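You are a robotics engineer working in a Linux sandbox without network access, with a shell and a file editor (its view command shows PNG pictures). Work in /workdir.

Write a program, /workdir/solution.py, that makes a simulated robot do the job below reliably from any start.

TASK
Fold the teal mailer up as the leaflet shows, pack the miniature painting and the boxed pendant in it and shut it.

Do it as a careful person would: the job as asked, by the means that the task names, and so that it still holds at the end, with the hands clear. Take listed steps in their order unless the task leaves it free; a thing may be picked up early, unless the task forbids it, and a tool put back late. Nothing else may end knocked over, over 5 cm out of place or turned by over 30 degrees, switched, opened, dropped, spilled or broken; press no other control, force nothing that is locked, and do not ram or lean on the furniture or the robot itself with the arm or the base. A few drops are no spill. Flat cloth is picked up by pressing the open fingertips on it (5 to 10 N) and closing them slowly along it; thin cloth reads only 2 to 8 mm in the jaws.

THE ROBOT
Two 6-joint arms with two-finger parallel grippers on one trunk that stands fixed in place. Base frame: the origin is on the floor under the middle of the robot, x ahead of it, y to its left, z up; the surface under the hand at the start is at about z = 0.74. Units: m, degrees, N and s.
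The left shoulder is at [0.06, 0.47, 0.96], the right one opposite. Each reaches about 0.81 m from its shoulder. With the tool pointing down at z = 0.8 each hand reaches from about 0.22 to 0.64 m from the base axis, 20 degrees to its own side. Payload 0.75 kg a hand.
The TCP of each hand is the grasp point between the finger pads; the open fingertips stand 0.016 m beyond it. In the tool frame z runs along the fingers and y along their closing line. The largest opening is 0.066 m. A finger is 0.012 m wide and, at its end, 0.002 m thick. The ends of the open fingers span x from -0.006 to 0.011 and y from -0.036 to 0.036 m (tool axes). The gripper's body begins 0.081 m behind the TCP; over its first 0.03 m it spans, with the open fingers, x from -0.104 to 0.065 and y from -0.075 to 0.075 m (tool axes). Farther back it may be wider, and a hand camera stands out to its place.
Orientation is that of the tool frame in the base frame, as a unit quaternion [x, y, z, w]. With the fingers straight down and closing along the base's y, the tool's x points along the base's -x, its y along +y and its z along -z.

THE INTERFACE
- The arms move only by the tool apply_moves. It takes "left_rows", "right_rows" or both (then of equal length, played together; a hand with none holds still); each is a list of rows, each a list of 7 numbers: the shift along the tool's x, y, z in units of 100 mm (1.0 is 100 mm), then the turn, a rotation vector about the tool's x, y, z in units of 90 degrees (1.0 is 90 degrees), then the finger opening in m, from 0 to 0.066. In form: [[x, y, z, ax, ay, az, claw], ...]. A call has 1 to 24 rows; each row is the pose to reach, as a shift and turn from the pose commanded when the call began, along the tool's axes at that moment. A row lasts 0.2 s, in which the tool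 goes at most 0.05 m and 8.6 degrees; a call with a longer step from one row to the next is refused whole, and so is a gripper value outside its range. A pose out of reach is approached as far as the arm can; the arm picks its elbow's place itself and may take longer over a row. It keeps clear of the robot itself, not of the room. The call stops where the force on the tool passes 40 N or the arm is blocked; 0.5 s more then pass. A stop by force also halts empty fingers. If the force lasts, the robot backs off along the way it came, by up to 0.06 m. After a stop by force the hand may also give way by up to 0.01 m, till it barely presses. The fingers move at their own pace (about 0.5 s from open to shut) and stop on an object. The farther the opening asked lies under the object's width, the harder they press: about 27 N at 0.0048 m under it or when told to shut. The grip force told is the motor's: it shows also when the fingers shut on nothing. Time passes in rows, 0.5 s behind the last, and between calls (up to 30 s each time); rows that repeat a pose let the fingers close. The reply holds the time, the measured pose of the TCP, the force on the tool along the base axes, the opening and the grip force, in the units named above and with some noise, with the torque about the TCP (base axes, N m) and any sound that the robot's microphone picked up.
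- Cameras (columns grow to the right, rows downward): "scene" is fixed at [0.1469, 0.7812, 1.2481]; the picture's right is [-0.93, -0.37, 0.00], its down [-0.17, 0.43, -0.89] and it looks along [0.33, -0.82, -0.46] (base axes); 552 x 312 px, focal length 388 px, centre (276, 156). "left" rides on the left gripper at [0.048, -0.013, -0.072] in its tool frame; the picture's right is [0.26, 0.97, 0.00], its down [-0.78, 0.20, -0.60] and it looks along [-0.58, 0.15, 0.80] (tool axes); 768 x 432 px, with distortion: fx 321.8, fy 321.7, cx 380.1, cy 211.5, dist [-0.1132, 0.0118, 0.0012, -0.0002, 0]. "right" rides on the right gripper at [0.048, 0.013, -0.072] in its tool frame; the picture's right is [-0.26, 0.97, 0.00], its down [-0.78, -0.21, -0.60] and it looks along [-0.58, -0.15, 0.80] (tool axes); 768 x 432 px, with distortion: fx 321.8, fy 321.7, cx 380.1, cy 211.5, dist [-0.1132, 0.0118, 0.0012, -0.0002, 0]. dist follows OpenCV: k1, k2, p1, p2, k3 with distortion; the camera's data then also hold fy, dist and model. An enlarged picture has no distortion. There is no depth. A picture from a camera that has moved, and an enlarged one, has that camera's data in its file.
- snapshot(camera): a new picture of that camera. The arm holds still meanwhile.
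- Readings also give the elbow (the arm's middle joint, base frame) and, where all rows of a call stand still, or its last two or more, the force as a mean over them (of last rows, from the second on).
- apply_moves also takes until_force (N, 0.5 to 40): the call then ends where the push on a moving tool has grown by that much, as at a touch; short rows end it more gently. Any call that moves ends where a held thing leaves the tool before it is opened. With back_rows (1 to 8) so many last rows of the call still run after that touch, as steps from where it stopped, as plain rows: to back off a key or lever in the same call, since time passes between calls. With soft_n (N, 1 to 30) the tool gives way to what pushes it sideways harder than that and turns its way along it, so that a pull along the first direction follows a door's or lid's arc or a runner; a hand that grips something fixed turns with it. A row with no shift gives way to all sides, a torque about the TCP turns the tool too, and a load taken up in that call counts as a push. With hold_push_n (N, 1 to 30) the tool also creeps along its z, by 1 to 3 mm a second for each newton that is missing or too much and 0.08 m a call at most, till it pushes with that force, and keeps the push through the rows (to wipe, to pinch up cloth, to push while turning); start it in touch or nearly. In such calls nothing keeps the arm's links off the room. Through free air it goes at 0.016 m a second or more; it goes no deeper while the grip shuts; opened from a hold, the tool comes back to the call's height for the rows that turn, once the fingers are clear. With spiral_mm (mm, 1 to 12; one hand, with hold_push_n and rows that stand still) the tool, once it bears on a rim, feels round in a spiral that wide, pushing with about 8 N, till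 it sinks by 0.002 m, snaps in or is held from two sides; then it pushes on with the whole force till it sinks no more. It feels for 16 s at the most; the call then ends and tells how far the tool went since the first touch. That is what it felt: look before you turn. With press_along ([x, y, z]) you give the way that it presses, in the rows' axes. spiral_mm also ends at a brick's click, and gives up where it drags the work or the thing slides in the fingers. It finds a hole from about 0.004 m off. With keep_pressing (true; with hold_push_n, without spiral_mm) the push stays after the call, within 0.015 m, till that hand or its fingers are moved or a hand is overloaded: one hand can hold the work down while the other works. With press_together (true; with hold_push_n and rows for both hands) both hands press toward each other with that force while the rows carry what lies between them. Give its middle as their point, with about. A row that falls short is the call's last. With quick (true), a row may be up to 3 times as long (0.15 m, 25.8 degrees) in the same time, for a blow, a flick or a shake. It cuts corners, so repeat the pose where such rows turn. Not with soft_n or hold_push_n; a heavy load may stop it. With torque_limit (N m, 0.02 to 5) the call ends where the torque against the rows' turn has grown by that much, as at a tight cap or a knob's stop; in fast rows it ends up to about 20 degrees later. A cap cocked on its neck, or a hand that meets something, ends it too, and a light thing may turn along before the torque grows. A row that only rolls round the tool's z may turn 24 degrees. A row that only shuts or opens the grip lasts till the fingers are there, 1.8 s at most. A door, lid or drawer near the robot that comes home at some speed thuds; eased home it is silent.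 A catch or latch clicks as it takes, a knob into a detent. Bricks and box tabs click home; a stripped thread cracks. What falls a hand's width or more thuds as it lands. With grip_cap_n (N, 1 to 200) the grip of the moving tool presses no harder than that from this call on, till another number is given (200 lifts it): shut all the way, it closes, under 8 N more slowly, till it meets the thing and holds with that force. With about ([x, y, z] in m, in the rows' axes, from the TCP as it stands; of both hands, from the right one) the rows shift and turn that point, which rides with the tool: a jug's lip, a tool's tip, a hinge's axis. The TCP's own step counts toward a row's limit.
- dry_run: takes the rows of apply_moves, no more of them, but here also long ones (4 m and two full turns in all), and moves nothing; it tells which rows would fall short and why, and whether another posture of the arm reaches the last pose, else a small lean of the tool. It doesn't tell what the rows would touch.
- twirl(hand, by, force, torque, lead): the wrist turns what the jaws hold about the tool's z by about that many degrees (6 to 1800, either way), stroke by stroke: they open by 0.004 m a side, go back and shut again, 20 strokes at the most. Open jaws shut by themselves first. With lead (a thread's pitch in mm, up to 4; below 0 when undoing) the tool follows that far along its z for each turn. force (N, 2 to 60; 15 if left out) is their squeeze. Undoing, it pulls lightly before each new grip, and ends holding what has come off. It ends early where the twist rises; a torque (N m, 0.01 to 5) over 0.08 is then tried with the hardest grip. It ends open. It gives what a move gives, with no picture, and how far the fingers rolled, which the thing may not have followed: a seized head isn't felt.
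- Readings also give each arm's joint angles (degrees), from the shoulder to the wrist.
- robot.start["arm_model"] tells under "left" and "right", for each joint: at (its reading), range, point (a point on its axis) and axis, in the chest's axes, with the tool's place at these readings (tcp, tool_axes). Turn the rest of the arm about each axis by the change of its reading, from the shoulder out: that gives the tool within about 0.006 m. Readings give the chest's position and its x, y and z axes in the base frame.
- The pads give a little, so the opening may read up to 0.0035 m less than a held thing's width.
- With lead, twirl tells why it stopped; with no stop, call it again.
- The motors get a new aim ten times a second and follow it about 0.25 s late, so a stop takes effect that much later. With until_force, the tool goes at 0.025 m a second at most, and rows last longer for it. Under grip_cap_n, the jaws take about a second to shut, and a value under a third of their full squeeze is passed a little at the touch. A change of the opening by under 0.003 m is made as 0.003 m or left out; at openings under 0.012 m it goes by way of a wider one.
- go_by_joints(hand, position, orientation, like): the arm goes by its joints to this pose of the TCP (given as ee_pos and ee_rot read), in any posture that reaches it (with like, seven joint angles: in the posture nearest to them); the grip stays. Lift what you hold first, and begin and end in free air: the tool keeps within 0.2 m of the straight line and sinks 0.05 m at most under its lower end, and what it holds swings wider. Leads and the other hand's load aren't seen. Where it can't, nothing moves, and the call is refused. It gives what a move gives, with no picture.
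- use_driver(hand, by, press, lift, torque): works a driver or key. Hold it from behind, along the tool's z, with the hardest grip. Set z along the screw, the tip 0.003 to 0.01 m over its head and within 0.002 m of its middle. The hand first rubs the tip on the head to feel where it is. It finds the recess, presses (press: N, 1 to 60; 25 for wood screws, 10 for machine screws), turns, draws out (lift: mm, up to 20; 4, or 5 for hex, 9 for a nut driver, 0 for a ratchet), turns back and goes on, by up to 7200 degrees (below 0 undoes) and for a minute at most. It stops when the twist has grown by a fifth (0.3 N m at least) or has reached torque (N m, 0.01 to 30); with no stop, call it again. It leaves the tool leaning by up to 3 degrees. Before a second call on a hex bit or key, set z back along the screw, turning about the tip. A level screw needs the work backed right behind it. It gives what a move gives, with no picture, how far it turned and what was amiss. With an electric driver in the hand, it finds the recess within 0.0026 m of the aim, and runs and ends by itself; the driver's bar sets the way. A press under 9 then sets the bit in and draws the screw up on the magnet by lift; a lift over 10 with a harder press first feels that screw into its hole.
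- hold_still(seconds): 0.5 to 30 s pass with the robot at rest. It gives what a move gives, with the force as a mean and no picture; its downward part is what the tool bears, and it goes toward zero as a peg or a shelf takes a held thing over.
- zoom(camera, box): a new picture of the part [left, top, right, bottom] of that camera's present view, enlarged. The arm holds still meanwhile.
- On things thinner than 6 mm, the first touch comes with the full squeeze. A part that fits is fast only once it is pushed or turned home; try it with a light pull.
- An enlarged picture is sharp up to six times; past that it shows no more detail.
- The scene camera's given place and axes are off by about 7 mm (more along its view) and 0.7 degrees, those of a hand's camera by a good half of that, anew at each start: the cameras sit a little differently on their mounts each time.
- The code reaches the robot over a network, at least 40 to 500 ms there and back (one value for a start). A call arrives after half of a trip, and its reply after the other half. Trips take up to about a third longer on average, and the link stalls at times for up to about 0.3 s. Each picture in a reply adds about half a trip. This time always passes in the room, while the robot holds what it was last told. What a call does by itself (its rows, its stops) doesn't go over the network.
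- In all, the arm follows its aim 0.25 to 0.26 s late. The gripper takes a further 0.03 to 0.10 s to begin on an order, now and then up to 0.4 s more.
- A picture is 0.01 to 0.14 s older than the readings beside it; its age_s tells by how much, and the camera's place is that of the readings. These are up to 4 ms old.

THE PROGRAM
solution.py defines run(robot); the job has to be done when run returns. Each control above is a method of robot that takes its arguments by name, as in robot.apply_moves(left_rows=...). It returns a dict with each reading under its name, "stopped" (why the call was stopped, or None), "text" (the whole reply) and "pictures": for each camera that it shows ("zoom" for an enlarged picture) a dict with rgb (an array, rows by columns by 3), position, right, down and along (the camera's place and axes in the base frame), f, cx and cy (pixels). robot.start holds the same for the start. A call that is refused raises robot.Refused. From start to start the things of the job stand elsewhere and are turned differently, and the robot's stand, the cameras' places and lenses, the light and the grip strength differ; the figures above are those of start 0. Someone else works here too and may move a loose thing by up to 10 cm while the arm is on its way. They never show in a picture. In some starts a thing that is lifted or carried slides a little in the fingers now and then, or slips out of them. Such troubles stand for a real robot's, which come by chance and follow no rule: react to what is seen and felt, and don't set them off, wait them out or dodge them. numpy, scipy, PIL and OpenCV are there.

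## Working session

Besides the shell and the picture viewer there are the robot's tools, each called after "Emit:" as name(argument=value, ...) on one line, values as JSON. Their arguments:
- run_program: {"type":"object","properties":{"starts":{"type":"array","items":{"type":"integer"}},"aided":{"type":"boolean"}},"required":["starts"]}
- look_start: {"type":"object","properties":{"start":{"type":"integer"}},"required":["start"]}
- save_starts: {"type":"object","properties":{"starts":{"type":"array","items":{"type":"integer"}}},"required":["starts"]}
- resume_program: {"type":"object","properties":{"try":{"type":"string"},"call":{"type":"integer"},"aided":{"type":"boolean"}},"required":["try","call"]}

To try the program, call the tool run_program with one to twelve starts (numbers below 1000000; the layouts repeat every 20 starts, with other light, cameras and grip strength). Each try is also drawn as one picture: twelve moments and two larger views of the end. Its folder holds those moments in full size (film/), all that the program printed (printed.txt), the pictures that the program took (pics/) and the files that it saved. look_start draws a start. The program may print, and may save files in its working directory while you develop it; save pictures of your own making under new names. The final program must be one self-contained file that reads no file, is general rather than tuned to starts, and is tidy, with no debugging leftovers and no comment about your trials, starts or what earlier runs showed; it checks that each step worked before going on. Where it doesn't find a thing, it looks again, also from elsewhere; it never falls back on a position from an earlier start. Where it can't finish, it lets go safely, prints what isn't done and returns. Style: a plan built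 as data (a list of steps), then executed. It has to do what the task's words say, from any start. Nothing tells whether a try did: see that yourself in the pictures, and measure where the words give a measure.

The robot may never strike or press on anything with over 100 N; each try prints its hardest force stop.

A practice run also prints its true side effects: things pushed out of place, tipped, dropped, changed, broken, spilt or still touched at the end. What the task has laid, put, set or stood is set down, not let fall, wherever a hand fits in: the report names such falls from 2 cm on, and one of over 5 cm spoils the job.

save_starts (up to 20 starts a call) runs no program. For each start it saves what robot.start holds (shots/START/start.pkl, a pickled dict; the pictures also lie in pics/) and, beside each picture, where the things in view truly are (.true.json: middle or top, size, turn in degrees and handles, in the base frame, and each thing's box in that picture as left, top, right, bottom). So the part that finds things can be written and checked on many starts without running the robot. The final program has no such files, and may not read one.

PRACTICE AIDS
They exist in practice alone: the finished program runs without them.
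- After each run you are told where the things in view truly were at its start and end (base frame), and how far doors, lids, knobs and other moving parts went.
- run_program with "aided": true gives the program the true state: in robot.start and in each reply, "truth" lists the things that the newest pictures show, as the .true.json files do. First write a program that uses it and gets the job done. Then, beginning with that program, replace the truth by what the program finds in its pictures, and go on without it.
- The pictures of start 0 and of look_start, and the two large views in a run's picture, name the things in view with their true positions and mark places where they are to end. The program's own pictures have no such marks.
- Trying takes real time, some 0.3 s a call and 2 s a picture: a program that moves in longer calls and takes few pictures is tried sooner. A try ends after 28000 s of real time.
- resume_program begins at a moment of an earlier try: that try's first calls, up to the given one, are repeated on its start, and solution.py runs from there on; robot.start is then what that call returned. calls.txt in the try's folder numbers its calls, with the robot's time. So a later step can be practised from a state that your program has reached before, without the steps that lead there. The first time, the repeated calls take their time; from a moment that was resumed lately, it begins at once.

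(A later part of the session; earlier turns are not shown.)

```bash
cd /workdir && show(){ awk "/ACT $2/{p=1} p" runs/064_start$1/log.txt | head -$3 | cut -c1-175; }; echo ==49; show 49 "crease the right side" 45; echo ==24; grep -E "STEP (1[2-9]|2)" runs/064_start24/log.txt | cut -c1-170; grep -B8 "STEP 19" runs/064_start24/log.txt | grep LOOK | cut -c1-200
```

```text
==49
 413   804 ACT crease the right side
 415   813   mv  l [190. -15. 130.] e[-2.  -0.5  0.6] g0 [362 2 -91] 
 416   814   mv  l [ 56. -14.  90.] e[ 2.  -0.6 -0. ] g0 [362 2 -91] 
 418   814 LOOK True ['196/201', '218/228'] [365.7  -5.4 -91.8]  off [ 3.7 -7.4 -0.8]
 419   816   mv  l [ 46. -10.  12.] e[-0.8  2.   0.8] g0 [363 3 -92] 
 420   817   mv  l [ 46. -10.   3.] e[-2.8  3.7  2.3] g0 [363 3 -92] 
 421   819   mv  l [ 46. -10.   3.] e[-2.5  4.1 -0.3] g0 f[  0.   0. -22.] [363 3 -92] 
 423   819 LOOK True ['174/176', '173/196'] [366.5  -4.7 -92.3]  off [ 3.5 -7.7 -0.3]
 425   826   mv  r [215. -20. 100.] e[-2.2  1.5  2. ] g64 [363 3 -92] 
 426   827   mv  r [218. -26.  40.] e[-0.1  0.3 -0.3] g64 [363 3 -92] 
 427   828   mv  r [218. -26.   6.] e[ 1.9 -3.8 -2.5] g64 [363 3 -92] 
 428   830   mv  r [218. -26.  -1.] e[ 2.1 -2.4  1.6] g64 f[ 0.  0. -3.] [363 3 -92] 
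 429   832   mv  r [211. -26.  -0.] e[-1.1 -0.5  1.2] g65 f[-9. -0. -4.] [363 3 -92] 
 430   833   mv  r [210. -26.  10.] e[-0.6 -0.3  0.6] g65 f[-9. -0.  0.] [363 3 -92] row=3
 431   834   mv  r [208. -26.  20.] e[-0.9 -0.3  0.9] g65 f[-9. -0.  0.] [363 3 -92] riw=10 rwt=10
 432   835   mv  r [204. -26.  30.] e[-1.1 -0.3  2. ] g65 f[-8. -0.  0.] [363 3 -92] riw=16 rwt=15
 433   837   mv  r [198. -26.  39.] e[-3.8 -0.1  3.6] g65 f[-7. -0.  0.] [363 3 -92] riw=31
 434   838   mv  r [191. -26.  47.] e[-3.   0.   2.8] g64 f[-5. -0.  0.] [363 3 -92] riw=39
 435   840   mv  r [235. -26.  60.] e[ 0.6 -0.9 -0.5] g64 [363 3 -92] riw=16
 436   845   mv  r [257. -36. 170.] e[-0.6 -1.4  1. ] g64 [363 3 -92] 
 438   845 LOOK True ['176/179', '234/248'] [366.9  -4.6 -92.3] rwt=8 riw=8 off [ 3.9 -7.6 -0.2] rbe 95/91
 438   845 STEP 25 crease the right side True x1 [363 3 -92] bw=88 fw=88 lbe=89 lfe=89 liw=88 low=90 lwt=91 l=9 rbe=91 rfe=91 riw=16
 438   845 ACT roll the right side in
 439   849   mv  r [240.  -4.  60.] e[0.1 4.  1.8] g0 [363 3 -92] 
 440   850   mv  r [230.  -4.  16.] e[ 0.   0.6 -0.3] g0 [363 3 -92] 
 441   851   mv  r [224.  -4.   6.] e[-0.4 -0.6  0. ] g0 [363 3 -92] 
 442   852   mv  r [207.  -4.   6.] e[ 3.3 -0.2 -1.1] g0 f[-1.  0.  0.] [363 3 -92] 
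 443   853   mv  r [203.  -4.  19.] e[ 1.6 -0.   0.7] g0 f[-2.  0.  1.] [363 3 -92] riw=24 rwt=5
 444   855   mv  r [195.  -4.  38.] e[-0.4  0.3  0.8] g0 f[-2.  0.  1.] [363 3 -92] riw=29 row=6 rwt=8
 445   856   mv  r [174.  -4.  70.] e[-4.7 -1.3  1.3] g0 f[-2.  0.  1.] [363 3 -92] riw=36 row=21 rwt=12
 446   858   mv  r [142.  -4.  90.] e[-2.  -0.8  0.8] g0 f[-2.  0.  1.] [363 3 -92] row=40
 447   859   mv  r [115.  -4.  90.] e[15.5 13.7 -2.8] g0 f[-2.  0.  1.] [365 4 -90] riw=34 row=48
 448   860   mv  r [94. -4. 81.] e[28.7 35.1  3.8] g0 f[-2.  0.  1.] [374 11 -84] rlw=4 row=45 rwt=14
 449   861 NOTE ['stopped in row 2 (right hand): the force on the tool passed its limit at 41 N (the readings are from after the stop); the commanded pose is now the measured 
 449   861   mv  r [120.  40.  84.] e[0. 0. 0.] g13 [377 15 -82] 
 449   861 TROUBLE roll the right side in: stopped in row 2 (right hand): the force on the tool passed its limit at 41 N (the readings are from after the stop); the commanded 
 450   863   mv  r [124.  40.  80.] e[ 1.7  0.3 -0.8] g14 [377 15 -82] 
 451   864   mv  r [124.  40.  80.] e[ 1.5 -0.8 -0.6] g44 [378 15 -81] riw=30 row=56 rwt=9
 452   866   mv  r [165.  30. 136.] e[ -8.6 -14.2  -6.6] g44 [371 2 -90 TILT 20] row=26 rwt=6
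 453   871   mv  r [197. -39. 170.] e[-0.1 -2.8  0.7] g66 [365 -20 -102 TILT 27] riw=18 rwt=2
 454   872   mv  [368 -6 -103] 
 455   874   mv  [368 -6 -103] 
 457   881   mv  [368 -6 -103] row=22
 460   881 LOOK True ['154/155', '292/299', '178/187'] [ 370.9  -13.7 -103.4] row=20 rwt=10 riw=10 off [ 2.9 -7.7 -0.4] rwt 10/1 riw 10/18
 462   893   mv  r [130. -60. 130.] e[ 1.3 -1.2  1.3] g30 [368 -6 -103] 
==24
  53    87 STEP 2 move the miniature painting out of the way True x1 [333 64 -120] 
 265   482 STEP 12 firm up the back wall True x0 [359 -1 -91] bw=82 fw=85 lfe=-9 rfe=-9
 285   518 STEP 13 fold the right back ear in True x1 [359 -2 -91] bw=74 fw=85 lfe=-8 rbe=94 rfe=-8
 295   545 STEP 14 fold the right front ear in True x1 [359 -2 -91] bw=74 fw=78 lfe=-8 rbe=94 rfe=92
 320   591 STEP 15 fold the left back ear in True x1 [359 -2 -91] bw=71 fw=78 lbe=93 lfe=-8 rbe=94 rfe=92
 330   619 STEP 16 fold the left front ear in True x1 [359 -2 -91] bw=71 fw=76 lbe=93 lfe=94 rbe=94 rfe=92
 331   619 STEP 17 move the miniature painting out of the way True x0 [359 -2 -91] bw=71 fw=76 lbe=93 lfe=94 rbe=94 rfe=92
 332   619 STEP 18 move the boxed pendant out of the way True x0 [359 -2 -91] bw=71 fw=76 lbe=93 lfe=94 rbe=94 rfe=92
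 332   619 STEP 19 set the front wall upright True x0 [359 -2 -91] bw=71 fw=76 lbe=93 lfe=94 rbe=94 rfe=92
 342   642 STEP 20 set the back wall upright True x1 [359 -1 -91] bw=83 fw=76 lbe=93 lfe=94 rbe=94 rfe=92
 357   667 STEP 21 crease the left side True x1 [359 -1 -91] bw=83 fw=76 lbe=93 lfe=94 liw=16 rbe=94 rfe=92
 587  1081 STEP 22 roll the left side in False x6 [360 0 -89] bw=78 fw=79 lbe=87 lfe=87 liw=72 low=52 lwt=37 rbe=93 rfe=91
 330   619 LOOK True ['251/289', '229/249'] [364.4  -0.8 -90.9] fw=82 lfe=106 off [5.4 1.2 0.2] fw 82/76 lfe 106/94!! lbe 104/93!! rfe 96/92 rbe 100/94
```

```bash
cd /workdir && wc -l dev/*.py && cat dev/job.py
```

```text
    54 dev/aid.py
   298 dev/bench.py
    16 dev/c1.py
   255 dev/core.py
   230 dev/core_046.py
   120 dev/dbg.py
    21 dev/e1.py
    18 dev/e10.py
    20 dev/e11.py
     7 dev/e12.py
    25 dev/e13.py
    21 dev/e14.py
    28 dev/e15.py
    25 dev/e16.py
    22 dev/e17.py
    19 dev/e18.py
    17 dev/e19.py
    24 dev/e2.py
    12 dev/e20.py
    21 dev/e21.py
    31 dev/e22.py
    36 dev/e23.py
    35 dev/e24.py
    23 dev/e3.py
    19 dev/e4.py
    21 dev/e5.py
    19 dev/e6.py
    20 dev/e7.py
    26 dev/e8.py
    28 dev/e9.py
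    50 dev/geo.py
    45 dev/h6.py
   810 dev/job.py
    31 dev/lib0.py
    81 dev/lib1.py
   109 dev/lib2.py
     7 dev/loc.py
    28 dev/off.py
    77 dev/s1.py
    87 dev/s1b.py
   108 dev/s2.py
   178 dev/s3.py
   275 dev/s4.py
   275 dev/s4_ok046.py
   313 dev/see.py
   166 dev/sim.py
    67 dev/vis.py
    16 dev/vt.py
  4234 total


X, Y, Z = np.eye(3)
FRONT_HINGE, BACK_HINGE = ((0, -51.4, 1.5), -X), ((0, 51.6, 1.5), X)
SIDE_HINGE, INNER_HINGE = ((88.3, 0, 1.5), -Y), ((149, 0, 1.5), -Y)
DRAG_SPOTS = [(118, 0), (118, 35), (118, -35), (103, 76), (103, -76), (55, 150)]
# Where the wrists (of the hand that lifts the lid, and of the other) and the lowest parts of the hands get to
# while the front and back wall are raised.
LEAD_WRISTS = [(154, 187, 216), (89, 118, 178), (170, -70, 290)]
OTHER_WRISTS = [(-13, -13, 215), (-32, -60, 250), (-100, -15, 240)]
LOW_PARTS = [(-7, -160), (-62, -160)]
STAND = 0.186
LID_ANGLES = [(lid, flap) for lid, flap in product(range(-5, 95, 3), range(24, 113, 8)) if lid < 66 or 165 < lid + flap < 184]
SIDE_ANGLES = [(outer, *rolled) for outer in range(0, 91, 10)
               for rolled in ((8, 8), (20, 30), (45, 45), (30, 80), (60, 60), (70, 80), (89, 89))]


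def swung(hinge, point, deg):
    origin, axis = hinge
    return origin + turn(axis, deg) @ (np.array(point, float) - origin)


def posed(points, poses):
    """These points (mm, mailer frame) at each pose (x, y, yaw) of the mailer."""
    c, s = np.cos(poses[..., 2:]), np.sin(poses[..., 2:])
    x, y, z = np.divide([(*p, 0)[:3] for p in points], 1000).T
    return np.stack([poses[..., :1] + c * x - s * y, poses[..., 1:2] + s * x + c * y, TABLE + z + 0 * c], -1)


def up(deg):
    """Along a flap that is tipped this far from upright toward the front."""
    return np.array([0, -sin(deg), cos(deg)])


def squared(R, item):
    """By how many degrees these tool axes have to turn to close across the item."""
    turned = np.degrees(item.state[2] - np.arctan2(R[1, 1], R[0, 1]))
    return (turned + item.symmetry / 2) % item.symmetry - item.symmetry / 2


def side_hinges(hand):
    return [f'{hand.name} {part}' for part in ('outer wall', 'wall top', 'inner wall')]


class Job(Bench):
    """The steps of the job, and the tests that tell whether each is done."""

    def __init__(self, robot):
        super().__init__(robot)
        self.outline = np.unique(self.mailer.rims[::6, 1:3] * 1000, axis=0)
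        self.surveyed, self.lid_sank, self.lead = False, False, 1
        self.places, self.slots, self.clicks_before = {}, {}, {}
        self.vantages = cycle([SIDE_LOOKOUT, *LOOKOUTS])

    # Getting ready

    def survey(self):
        hands = list(self.hands.values())
        for trim in (self.scene_trim, *(hand.trim for hand in hands)):
            trim[:] = 0
        for hand in hands:
            hand.restart(hand.command)
        self.overview = View(self.take(self.robot.snapshot(camera='scene'))['pictures']['scene'], self.scene_trim)
        first = [self.overview, *map(self.hand_view, hands)]
        if not self.find_blank(first):
            self.withdraw(*hands, lookout=next(self.vantages), target=np.array([0.38, 0, TABLE]))
            raise Trouble('the flat mailer cannot be found')
        shift = np.clip(0.6 * (self.mailer.centre - [0.35, 0, TABLE]), [0, -0.05, 0], [0.04, 0.05, 0])
        views = []
        for tip, camera, toward, by in SURVEY_POSES:
            self.fly(*[(hand, beside(hand, *tip) + shift, leaning(hand.side * camera + 180, hand.side * toward, by), OPEN)
                       for hand in hands])
            views += map(self.hand_view, hands)
        views.append(self.scene_view(self.mailer, 0.04))
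        if not self.calibrate(views):
            raise Trouble('the pictures of the mailer do not agree')
        for hand in hands:
            hand.restart(hand.command)
        for view in first:
            view.settle(0)
        self.withdraw(*hands)
        for item in self.items.values():
            if not self.read_item(item, first + views[:2], 0.096, ALL_OVER):
                self.find(item)
        self.map_table(first + views)
        self.choose_places()
        self.surveyed = True

    def choose_places(self):
        """Where the mailer is to lie while its walls are raised and afterwards, clear of all else and within reach."""
        home = np.array([max(0.36, self.edge + 0.06), 0, -np.pi / 2])
        poses = home + np.mgrid[-0.05:0.021:0.005, -0.1:0.101:0.01, -0.5:0.51:0.05].reshape(3, -1).T
        scores = {}
        for lead in (1, -1):
            reach = [np.linalg.norm(posed(np.multiply(wrists, [lead, 1, 1]), poses) - shoulder(side), axis=2).max(1)
                     for side, wrists in ((lead, LEAD_WRISTS), (-lead, OTHER_WRISTS))]
            p, R = forward(-lead, self.hands[-lead].joints(np.array([0.27, 0, TABLE + 0.02]), leaning(90 * lead, 0, 0)))
            misread = (p - 0.095 * R[:, 2])[0] - 0.27
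            margins = [0.585 - np.maximum(*reach), self.room_at(posed(self.outline, poses)).min(1) - 0.008,
                       posed(np.multiply(LOW_PARTS, [lead, 1]), poses)[..., 0].min(1) + misread - STAND - 0.003,
                       poses[:, 0] - self.edge - 0.05]
            scores[lead] = np.min(margins, 0).clip(None, 0.006) - 0.02 * np.linalg.norm((poses - home) * [1, 1, 0.2], axis=1)
        self.lead = max(scores, key=lambda lead: scores[lead].max())
        self.places = {'flat': poses[scores[self.lead].argmax()], 'home': home}
        for item, slot in zip(sorted(self.items.values(), key=lambda item: item.state[1]), (35, -35)):
            self.slots[item] = slot

    def route(self, place):
        """Poses on the mailer's way there, bowed toward the robot as far as other things call for."""
        start, t = self.mailer.state[:3], np.linspace(0, 1, 23)[:, None]
        way = self.places[place] - start
        routes = np.array([start + way * t - np.sin(np.pi * t) * [bow, 0, 0]
                           for bow in np.arange(0, min(0.061, 0.001 + 0.5 * np.linalg.norm(way * [1, 1, 0.2])), 0.01)])
        room = self.room_at(posed(self.outline, routes)).min(2)[:, 1:-1].clip(0, 0.024)
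        return routes[(room.sum(1) * (place == 'flat')).round(3).argmax()]

    def clearance(self, points, item):
        """How far the item, at these places, keeps from where the mailer and the fingers still have to go."""
        walls_up = self.mailer['back wall'] > 45
        poses = self.route('home') if walls_up else np.r_[self.route('flat'), [self.places['home']]]
        swept = posed([p for p in self.outline if p[1] < 110 or not walls_up], poses).reshape(-1, 3)
        fingers = posed([(x, y) for x in (-262, -230, 230, 262) for y in (-30, 0)], self.places['home'])
        return np.linalg.norm(points[:, None, :2] - np.r_[swept, fingers][:, :2], axis=2).min(1) - item.radius

    def is_handy(self, item):
        x, y = item.state[:2]
        return 0.35 < x < 0.48 and 0.22 < abs(y) < 0.5 and abs(squared(leaning(0, 0, 0), item)) < 25

    def lies_ready(self, name):
        item = self.items[name]
        self.look()
        self.find(item)
        return self.is_handy(item) and self.clearance(item.centre[None], item)[0] > 0.006

    def parking_place(self, hand, item):
        spots = np.mgrid[0.36:0.46:0.01, 0.26:0.48:0.01, TABLE:1].reshape(3, -1).T * [1, -hand.side, 1]
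        margins = [self.clearance(spots, item) - 0.012, self.room_at(spots) - item.radius, spots[:, 0] - self.edge - 0.055,
                   *(np.linalg.norm(spots - other.centre, axis=1) - 0.11 for other in self.items.values() if other is not item)]
        return spots[(np.min(margins, 0).clip(None, 0.008) - 0.02 * np.linalg.norm(spots - [0.38, 0, TABLE], axis=1)).argmax()]

    def move_aside(self, name):
        item = self.items[name]
        hand = self.hands[-1 if item.state[1] > 0 else 1]
        place = self.parking_place(hand, item)
        R = leaning(180, 0, np.interp(item.state[0], [0.24, 0.31, 0.48, 0.56], [25, 0, 0, -25]))
        self.pick(hand, item, R)
        self.go(hand, (hand.aim() + 0.012 * Z,), speed=0.006)
        self.fly((hand, place + 0.018 * Z, R))
        self.set_down(hand, place)
        self.go(hand, (place + 0.08 * Z,), speed=0.02)
        self.withdraw(hand)

    def pick(self, hand, item, R):
        """Grip the item with the tool leant as in R, and turned as little from R as will do."""
        def grip():
            return yawed(squared(R, item)) @ R

        hand.finger = 0
        clear_of_lid = hand.box.along(0, -0.035, 0) * (item.floor > TABLE)
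        self.fly((hand, item.centre + 0.11 * Z + clear_of_lid, grip(), OPEN))
        for height, leeway in ((0.045, 0.035), (0.03, 0.008)):
            before = item.centre
            if not self.read_item(item, [self.hand_view(hand), self.scene_view(item, 0.1)], 0.12):
                raise Trouble(f'the {item.name} is not under the hand')
            if np.linalg.norm(item.centre - before) > leeway:
                raise Trouble(f'the {item.name} has been moved')
            self.fly((hand, item.centre + height * Z, grip()))
        self.go(hand, (item.centre + 0.006 * Z,), speed=0.008)
        hand.squeeze = 0.02
        self.go(hand, (None, None, item.width), rest=3)
        if not -0.007 < hand.opening - item.width < 0.003:
            raise Trouble(f'the {item.name} is not in the fingers')
        hand.load, item.floor = item, TABLE

    def set_down(self, hand, place):
        self.go(hand, (place + 0.005 * Z,), speed=0.004, rest=1)
        item, hand.load, hand.squeeze = hand.load, None, 0.0
        item.state[:3] = *place[:2], np.arctan2(*hand.goal[1][1::-1, 1])
        self.go(hand, *[(None, None, item.width + more) for more in (-0.003, -0.003, 0.0005, 0.0005, 0.004)], rest=1)

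    def lies_at(self, place, leeway=0.008):
        self.look()
        off = self.mailer.state[:3] - self.places[place]
        return max(np.hypot(*off[:2]), 0.145 * abs(off[2])) < leeway

    def drag(self, place):
        """Slide the mailer along under a fingertip of each hand."""
        self.release()
        route, walls_up = self.route(place), self.mailer['front wall'] > 3
        if max(self.mailer['left outer wall'], self.mailer['right outer wall']) > 15:
            return self.tow(route)
        route = route[abs(route[:, 2] - route[0, 2]) < 0.62]
        spots = [(side * x, y) for x, y in DRAG_SPOTS[:1 if walls_up else None] for side in HAND_OF]
        tracks = posed(spots, route).transpose(1, 0, 2) + 0.003 * Z
        margin = {side: np.minimum(tracks[..., 0] - 0.27,
                                   0.57 - np.linalg.norm(tracks + [0, -0.09 * side, 0.2] - shoulder(side), axis=2)).min(1)
                  for side in HAND_OF}
        apart = (tracks[:, None, :, 1] - tracks[None, :, :, 1]).min(2)
        score = np.minimum(np.minimum.outer(margin[-1], margin[1]), apart - 0.14).clip(None, 0.01) + 0.01 * apart
        paths = {}
        for hand, k in zip(self.hands.values(), np.unravel_index(score.argmax(), score.shape)):
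            way = unit(np.gradient(tracks[k], axis=0))
            paths[hand] = [(p, yawed(np.degrees(pose[2]) + 90 if walls_up else 0) @ leaning(180, -90 * hand.side, 25), 0.0,
                            5.3 * d - 12 * Z) for p, d, pose in zip(tracks[k], way, route)]
            hand.finger = 0
        for height in (0.06, 0.012):
            self.fly(*[(hand, stops[0][0] + height * Z, *stops[0][1:3]) for hand, stops in paths.items()])
        if self.has_shifted():
            raise Trouble('the mailer has been moved')
        self.play({hand: hand.path([stops[0][:1], (None, None, None, -12 * Z)], 0.005, rest=1) for hand, stops in paths.items()})
        self.play({hand: hand.path(stops[:1], 1) for hand, stops in paths.items()})
        self.play(paths)
        self.mailer.state[:3] = route[-1]
        for _ in range(2):
            self.play({hand: hand.path([(None, None, None, hand.push + np.clip(0.7 * hand.missing_push(), -4, 4) * [1, 1, 0])])
                       for hand in paths})
        self.play({hand: hand.path([(None, None, None, -12 * Z), (None,), (hand.aim() + 0.07 * Z,)]) for hand in paths})
        self.withdraw(*paths)

    def tow(self, route):
        """Pinch the front wall and draw the mailer along by it."""
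        hand, slope = self.hands[-1 if self.mailer.point('base', 0, -51)[1] > 0 else 1], self.mailer['front wall']
        box, hand.finger = hand.box, 0

        def stop(height, gap=0.003):
            return box.at(swung(FRONT_HINGE, (25, -51.4 - 42 - height, 1.5), slope)), box.tool(270, 90 - slope, 10, -1), gap

        self.fly((hand, box.at(130, -60, 130), *stop(0, 0.03)[1:]))
        self.fly((hand, *stop(45, 0.03)))
        if self.has_shifted():
            raise Trouble('the mailer has been moved')
        self.go(hand, stop(0, 0.03), speed=0.012)
        hand.squeeze = 0.004
        self.go(hand, stop(0), rest=3)
        stops = []
        for pose in route[::2]:
            self.mailer.state[:3] = pose
            stops.append(stop(7))
        self.go(hand, *stops, stop(2), speed=0.008, rest=1)
        hand.squeeze = 0.0
        self.go(hand, stop(2, 0.03), rest=1)
        self.go(hand, stop(45, 0.03), (box.at(130, -60, 130),), speed=0.02)
        self.withdraw(hand)

    def has_shifted(self):
        before = self.mailer.state[:3].copy()
        self.look()
        return np.linalg.norm((self.mailer.state[:3] - before) * [1, 1, 0.12]) > 0.007

    # Holding and pushing

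    def worker(self, side, hold):
        """The hand on this side, once the other one pins the mailer."""
        hand, (lean, gap, push, way) = self.hands[-side], HOLDS[hold]

        def is_within(mm):
            self.look()
            return np.linalg.norm(hand.box.local(hand.tip())[:2] - way[3][:2]) < mm

        if (self.holder, self.holding) != (hand, hold) or not is_within(12 if push else 4):
            self.release()
            self.look()
            box, hand.finger = hand.box, 0
            self.fly((hand, box.at(way[0]), box.lean(*lean), gap))
            self.fly((hand, box.at(way[1])))
            if self.has_shifted():
                self.fly((hand, box.at(way[1]), box.lean(*lean)))
            self.fly((hand, box.at(way[2])))
            self.go(hand, (box.at(way[3]),), speed=0.005)
            self.go(hand, (None, None, None, -push * Z), rest=1)
            self.holder, self.holding = hand, hold
        if not is_within(12):
< truncated lines 323-587 >
..., hand.opening + 0.004), rest=1)
        else:
            raise Trouble(f'the {hand.name} inner wall is jammed')
        for grip, push in ((9, 10), (12, 17)):
            if self.clicks == clicks:
                lower = np.maximum(hand.tip() - 0.006 * Z, [-1, -1, TABLE + 0.008])
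                self.go(hand, (lower, None, None, -push * Z), speed=0.002, rest=3, grip_cap_n=grip)
        self.go(hand, (None,))
        hand.finger, hand.gap, hand.goal = 0, 0.009, (hand.pose()[0], R)
        self.go(hand, (None, None, 0.02), (None, None, OPEN), rest=3, grip_cap_n=200)
        self.go(hand, (box.at(92, -6, 45),), (box.at(98, -15, 110),), speed=0.012)
        self.watch_side(hand)

    def press_side(self, hand):
        box = hand.box
        self.fly((hand, box.at(110, -30, 100), box.tool(90, -22, 0, -1), 0.0))
        self.fly((hand, box.at(83, -5, 76)))
        self.go(hand, (box.at(83, -4, 64),), speed=0.004)
        self.go(hand, (None, None, None, -16 * Z), rest=2)
        self.go(hand, (None,), (box.at(86, -20, 85),), (box.at(120, -40, 110),))
        self.withdraw(hand)

    def is_rolled(self, side):
        self.look()
        outer, top, inner = side_hinges(self.hands[side])
        return self.mailer[outer] > 76 and self.mailer[top] + self.mailer[inner] > 116

    def is_locked(self, side):
        """Whether the side stands rolled and its tab was heard to click."""
        if not self.is_rolled(side) or self.clicks <= self.clicks_before.get(side, np.inf):
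            return False
        fixed = [*side_hinges(self.hands[side]), *(f'{HAND_OF[side]} {end} ear' for end in ('front', 'back'))]
        self.mailer.bend(fixed, [90, 92, 87, 89, 89])
        self.loose -= set(fixed)
        return True

    # The contents and the lid

    def fold_wing(self, side):
        """Sweep the wing round with one finger, then pinch it against the lid, so that it stays square."""
        hand = self.worker(side, 'box')
        box, name = hand.box, f'{hand.name} lid wing'
        lid, R = box.local(self.mailer.point('lid', 0, 162))[1] - 1.5, box.tool(90, 0, -72, 1)

        def stop(angle):
            out = np.array([sin(angle), cos(angle), 0])
            give = np.interp(angle, [0, 15, 20, 60, 90, 120], [4, -4.5, -4.5, -0.8, 0, 2])
            point = np.array([77.2 + 44 * cos(angle), lid + give - 44 * sin(angle), 112]) + 1.5 * out
            gap = min(OPEN, (lid + np.interp(angle, [90, 120], [25, 4]) - point[1]) / 1000)
            return box.at(point), R, gap, -3 * box.along(out * [1, angle < 90, 1])

        angles = [angle for angle in (0, 15, 35, 55, 75, 95, 115, 135) if angle > min(self.mailer[name], 80) - 25]
        first = box.at(119, lid + 14, 112) if angles[0] == 0 else stop(angles[0])[0]
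        hand.lead_with(R, box.along(-Y))
        self.fly((hand, first + box.along(0.05, 0, 0.013), R, OPEN))
        self.fly((hand, first))
        self.doubt([name], 94, range(0, 121, 3))
        for angle in angles:
            self.braced(hand, stop(angle), speed=0.008)
        self.go(hand, (box.at(24, lid - 21.3, 112), None, 0.0233), speed=0.008)
        self.go(hand, (box.at(26, lid - 6, 112), None, 0.007), speed=0.005, rest=6)
        self.go(hand, (box.at(26, lid - 26, 112), None, 0.04), (box.at(28, lid - 40, 112), None, OPEN), speed=0.006)
        self.go(hand, (box.at(58, lid - 57, 112),), speed=0.006)
        self.go(hand, (box.at(140, lid - 57, 125),))
        self.withdraw(hand)

    def is_packed(self, name):
        """Whether the item lies in the mailer and leaves room for what is still to come."""
        item = self.items[name]
        self.release()
        self.look()
        if item.floor == TABLE:
            self.find(item)
        return item.floor > TABLE and (abs(self.hands[1].box.local(item.centre)[0] - self.slots[item]) < 12
                                       or all(other.floor > TABLE for other in self.items.values()))

    def pack(self, name):
        item, box = self.items[name], self.hands[1].box
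        hand, x, outside = self.hands[1 if box.local(item.centre)[0] > 0 else -1], self.slots[item], item.floor == TABLE
        if outside and not self.is_handy(item):
            return self.move_aside(name)
        self.pick(hand, item, box.lean(*REACHING_IN))
        self.go(hand, (hand.aim() + 0.07 * Z,), speed=0.015)
        if outside:
            self.fly((hand, box.at(130 * hand.side, -60, 95), box.lean(*REACHING_IN)))
            self.look()
        self.fly((hand, box.at(x, -30, 93), box.tool(0, -8 * np.sign(x), -REACHING_IN[1], 1)))    # leaning off the side wall
        self.fly((hand, box.at(x, -6, 79)))
        self.go(hand, (box.at(x, -4, 50),), (box.at(x, 2, 23),), speed=0.012)
        self.set_down(hand, box.at(x, 2, 6.5))
        self.go(hand, (box.at(x, -1, 35),), (box.at(x, -25, 95),), speed=0.02)
        self.peek(hand, item)

    def lid_worker(self):
        """The hand nearer the lid, once the other one backs the mailer; and where the lid's hinge and the lid are."""
        hand = self.worker(-1 if self.mailer.point('lid', 0, 110)[1] > 0.025 else 1, 'behind')
        wall = self.mailer['back wall']
        return hand, np.array([0, 51.6 + 58.8 * cos(wall), 1.5 + 58.8 * sin(wall)]), wall + self.mailer['lid'] - 90

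    def bend_tuck_flap(self):
        hand, hinge, lid = self.lid_worker()
        box, start = hand.box, max(0, self.mailer['tuck flap'])

        def stop(angle, radius=22, gap=0.003, down=0):
            tilt = lid + min(5, angle / 3)
            R = box.axes @ turn(X, angle + tilt) @ box.axes.T @ box.tool(90, 0, -22, -1)
            return box.at(hinge + 99.5 * up(tilt) + radius * up(angle + tilt) + (0.4 * radius - 3.8) * X), R, gap, -down * Z

        self.fly((hand, box.at(150, 20, 240), stop(start)[1], 0.03))
        self.fly((hand, *stop(start, 70, 0.03)[:3]))
        self.fly((hand, *stop(start, 22, 0.03)[:3]))
        self.doubt(['lid'], self.mailer['lid'], range(-9, 16, 3))
        self.doubt(['tuck flap'], 47, range(0, 91, 3))
        hand.squeeze = 0.004
        self.go(hand, stop(start), rest=3)
        self.go(hand, stop(start, down=5.5))
        for last in (30, 60, 87):
            if last > start:
                self.go(hand, *[stop(angle, down=5.5) for angle in (last - 20, last - 10, last) if angle > start])
        self.dwell(3)
        self.go(hand, *[stop(angle, down=3) for angle in (77, 67, 57)], stop(47))
        hand.squeeze = 0.0
        self.go(hand, stop(47, 22, 0.02), rest=1)
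        self.go(hand, stop(47, 75, 0.02))
        self.go(hand, (hand.aim() + box.along(0.1, 0, 0.02),))
        self.withdraw(hand)

    def shut_lid(self):
        """Wedge lid and tuck flap between the open fingers, lower the flap in behind the front wall, press the lid home."""
        hand, hinge, start = self.lid_worker()
        box, hinge, tuck = hand.box, hinge + 2 * X, self.mailer['tuck flap']

        def wedge(lid, flap, radius=45, slack=0, share=1):
            arm, lean = radius * up(lid + flap) + 1.5 * up(lid + flap - 90), np.interp(lid, [5, 16, 54, 60], [0, 6, 25, 27])
            gap = (1.5 - arm @ up(lid - 90)) / cos(lid - lean) + slack
            push = -4.5 * up(lid + flap - 90) - 2.8 * up(lid - 90) * (slack < 10)
            return box.at(hinge + 99.5 * up(lid) + arm), box.tool(90, -lean, -15, -1), min(OPEN, gap / 1000), share * box.along(push)

        def on_top(lid, lean, force):
            return (box.at(hinge + 61 * up(lid) + 1.5 * up(lid - 90)), box.tool(90, -lean, -15, -1), OPEN,
                    -box.along(up(lid - 90)) * force)

        tucked_in = start > 62 and start + tuck > 164
        p, R, *_ = on_top(min(start, 85), 6, 0) if tucked_in else wedge(start, tuck)
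        hand.lead_with(R, box.along(Y if tucked_in else -Y))
        self.fly((hand, p + box.along(0.13, 0, 0.05), R, OPEN))
        self.fly((hand, p + box.along(0.01, 0, 0.05)))
        self.fly((hand, p + 0.008 * Z))
        self.doubt(['lid', 'tuck flap'], (91, 88), LID_ANGLES)
        if not tucked_in:
            bending = [(min(start + more, max(start - more, 46)), flap, *rest) for more, flap, *rest in
                       ((2, 60, 45, 30, 0.3), (3, 80, 45, 15, 0.8), (5, 98, 45, 4), (8, 109)) if flap > tuck]
            lowering = [row for row in ((16, 109), (25, 110), (35, 111, 44), (44, 113, 42), (50, 115, 40), (56, 115, 37),
                                        (61, 115, 35), (66, 115, 31)) if row[0] > min(start + 8, 46)]
            self.track(hand, [wedge(*row) for row in bending + lowering], 0.007, 4)
            if hand.tip()[2] - hand.aim()[2] > 0.008:
                self.go(hand, wedge(50, 115, 40), wedge(35, 100, 45, 10, 0), wedge(30, 70, 50, 30, 0), speed=0.007)
                raise Trouble('the tuck flap is caught on the front wall')
            self.track(hand, [wedge(72, 108, 23, 3, 0.8)], 0.005, 4)
            hand.finger *= -1
        self.track(hand, [on_top(78, 6, 4), on_top(85, 4, 5), on_top(90, 2, 6)], 0.005, 4)
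        self.go(hand, on_top(91, 2, 10))
        self.dwell(8)
        self.lid_sank = hand.tip()[2] - hand.aim()[2] < 0.005
        self.go(hand, (None,), (hand.aim() + 0.08 * Z,), speed=0.01)
        self.withdraw(hand)
        self.release()

    def is_shut(self):
        self.look()
        return self.lid_sank and self.mailer['back wall'] + self.mailer['lid'] > 172

    # Running the plan

    def relax(self, hand):
        """Bring the command back to where the hand has got to."""
        hand.finger, hand.gap = 0, hand.load.width if hand.load else max(hand.opening, 0)
        hand.goal, hand.push = forward(hand.side, hand.command, hand.trim), np.zeros(3)
        self.go(hand, (hand.tip(), hand.pose()[1]), speed=0.015, spin=4)

    def let_go(self, hand):
        item = hand.load
        if item:
            place = self.parking_place(hand, item)
            self.go(hand, (np.r_[hand.aim()[:2], TABLE + 0.09],), speed=0.015)
            self.fly((hand, place + 0.09 * Z))
            self.go(hand, (place + 0.02 * Z,), speed=0.015)
            self.set_down(hand, place)
        elif hand is not self.holder and hand.gap > 0.0015:
            hand.squeeze = 0.0
            self.go(hand, (None, None, min(OPEN, hand.gap + 0.03)), rest=2, grip_cap_n=200)

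    def back_off(self, hand):
        back = hand.aim() - 0.07 * hand.goal[1][:, 2]
        back[0] = max(back[0], min(hand.aim()[0], 0.3))
        self.go(hand, (back,), (np.maximum(back, [0.28, -1, TABLE + 0.1]),), speed=0.012)

    def recover(self):
        """Let go of everything, setting down what is carried, and take the hands to their lookouts."""
        for hand in sorted(set(self.hands.values()) - self.watching, key=lambda hand: hand is self.holder):
            for move in (self.relax, self.let_go, self.back_off):
                with suppress(Trouble):
                    move(hand)
            if hand.load:
                raise Trouble(f'the {hand.load.name} cannot be set down')
            self.withdraw(hand)
        self.holder = None

    def carry_out(self, step):
        """Work at a step till its test is met; tell whether it is."""
        for attempt in range(step.tries + 1):
            try:
                if set(self.hands.values()) - self.watching - {self.holder} and self.surveyed:
                    self.recover()
                if step.test[0](self, *step.test[1:]):
                    return True
                if attempt == step.tries:
                    break
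                if step.place and not self.lies_at(step.place, 0.022 if attempt < 2 else 0.01):
                    self.drag(step.place)
                step.action[0](self, *step.action[1:])
            except (Trouble, self.robot.Refused) as trouble:
                print(f'{step.text}: {trouble}')
        return False


Step = namedtuple('Step', 'text action test place tries needed', defaults=(None, 5, True))
CONTENTS = ('miniature painting', 'boxed pendant')


def make_plan():
    def fold(text, action, hinge, least, place=None, **more):
        return Step(text, action, (Job.is_bent, hinge, least), place, **more)

    clear_away = [Step(f'move the {name} out of the way', (Job.move_aside, name), (Job.lies_ready, name)) for name in CONTENTS]
    centre = Step('draw the mailer to the middle', (Job.drag, 'home'), (Job.lies_at, 'home'), tries=3, needed=False)
    plan = [Step('find the things', (Job.survey,), (lambda job: job.surveyed,)),
            *clear_away,
            Step('lay the mailer straight', (Job.drag, 'flat'), (Job.lies_at, 'flat'), tries=7, needed=False),
            fold('crease the front wall', (Job.crease_front_wall,), 'front wall', 3.5, 'flat'),
            fold('fold the front wall up', (Job.fold_front_wall,), 'front wall', 72, 'flat'),
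            fold('firm up the front wall', (Job.fold_front_wall,), 'front wall', 81, 'flat', tries=2, needed=False),
            Step('crease the back wall', (Job.crease_back_wall,), (Job.is_lifted, 'lid', 0, 197, 3), 'flat', needed=False),
            fold('lift the back wall', (Job.lift_back_wall,), 'back wall', 18, 'flat'),
            fold('fold the back wall up', (Job.fold_back_wall,), 'back wall', 68, 'flat'),
            centre,
            fold('firm up the back wall', (Job.fold_back_wall,), 'back wall', 80, 'home', tries=2, needed=False)]
    plan += [fold(f'fold the {HAND_OF[side]} {end} ear in', (Job.fold_ear, side, end), f'{HAND_OF[side]} {end} ear', 76, 'home')
             for side in (1, -1) for end in ('back', 'front')]
    plan += clear_away
    for side in (-1, 1):
        word = HAND_OF[side]
        plan += [fold('set the front wall upright', (Job.straighten_front_wall, side), 'front wall', 80, tries=2, needed=False),
                 fold('set the back wall upright', (Job.straighten_back_wall, side), 'back wall', 79, tries=2, needed=False),
                 Step(f'crease the {word} side', (Job.crease_side, side), (Job.is_lifted, f'{word} inner wall', side * 211, 0, 10), 'home'),
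                 Step(f'roll the {word} side in', (Job.roll_side, side), (Job.is_locked, side), 'home', tries=6)]
    plan.append(centre)
    plan += [fold(f'fold the {HAND_OF[side]} lid wing', (Job.fold_wing, side), f'{HAND_OF[side]} lid wing', 84) for side in (1, -1)]
    plan += [Step(f'pack the {name}', (Job.pack, name), (Job.is_packed, name), tries=7) for name in CONTENTS]
    return plan + [fold('bend the tuck flap', (Job.bend_tuck_flap,), 'tuck flap', 35),
                   Step('shut the lid', (Job.shut_lid,), (Job.is_shut,))]


def run(robot):
    job, plan = Job(robot), make_plan()
    for number, step in enumerate(plan):
        if not job.carry_out(step) and step.needed:
            try:
                job.recover()
            except (Trouble, robot.Refused) as trouble:
                print(f'The hands could not be drawn clear: {trouble}')
            print('Not done:', '; '.join(later.text for later in plan[number:] if later.needed))
            return
    print('The mailer is folded, packed and shut.')
```

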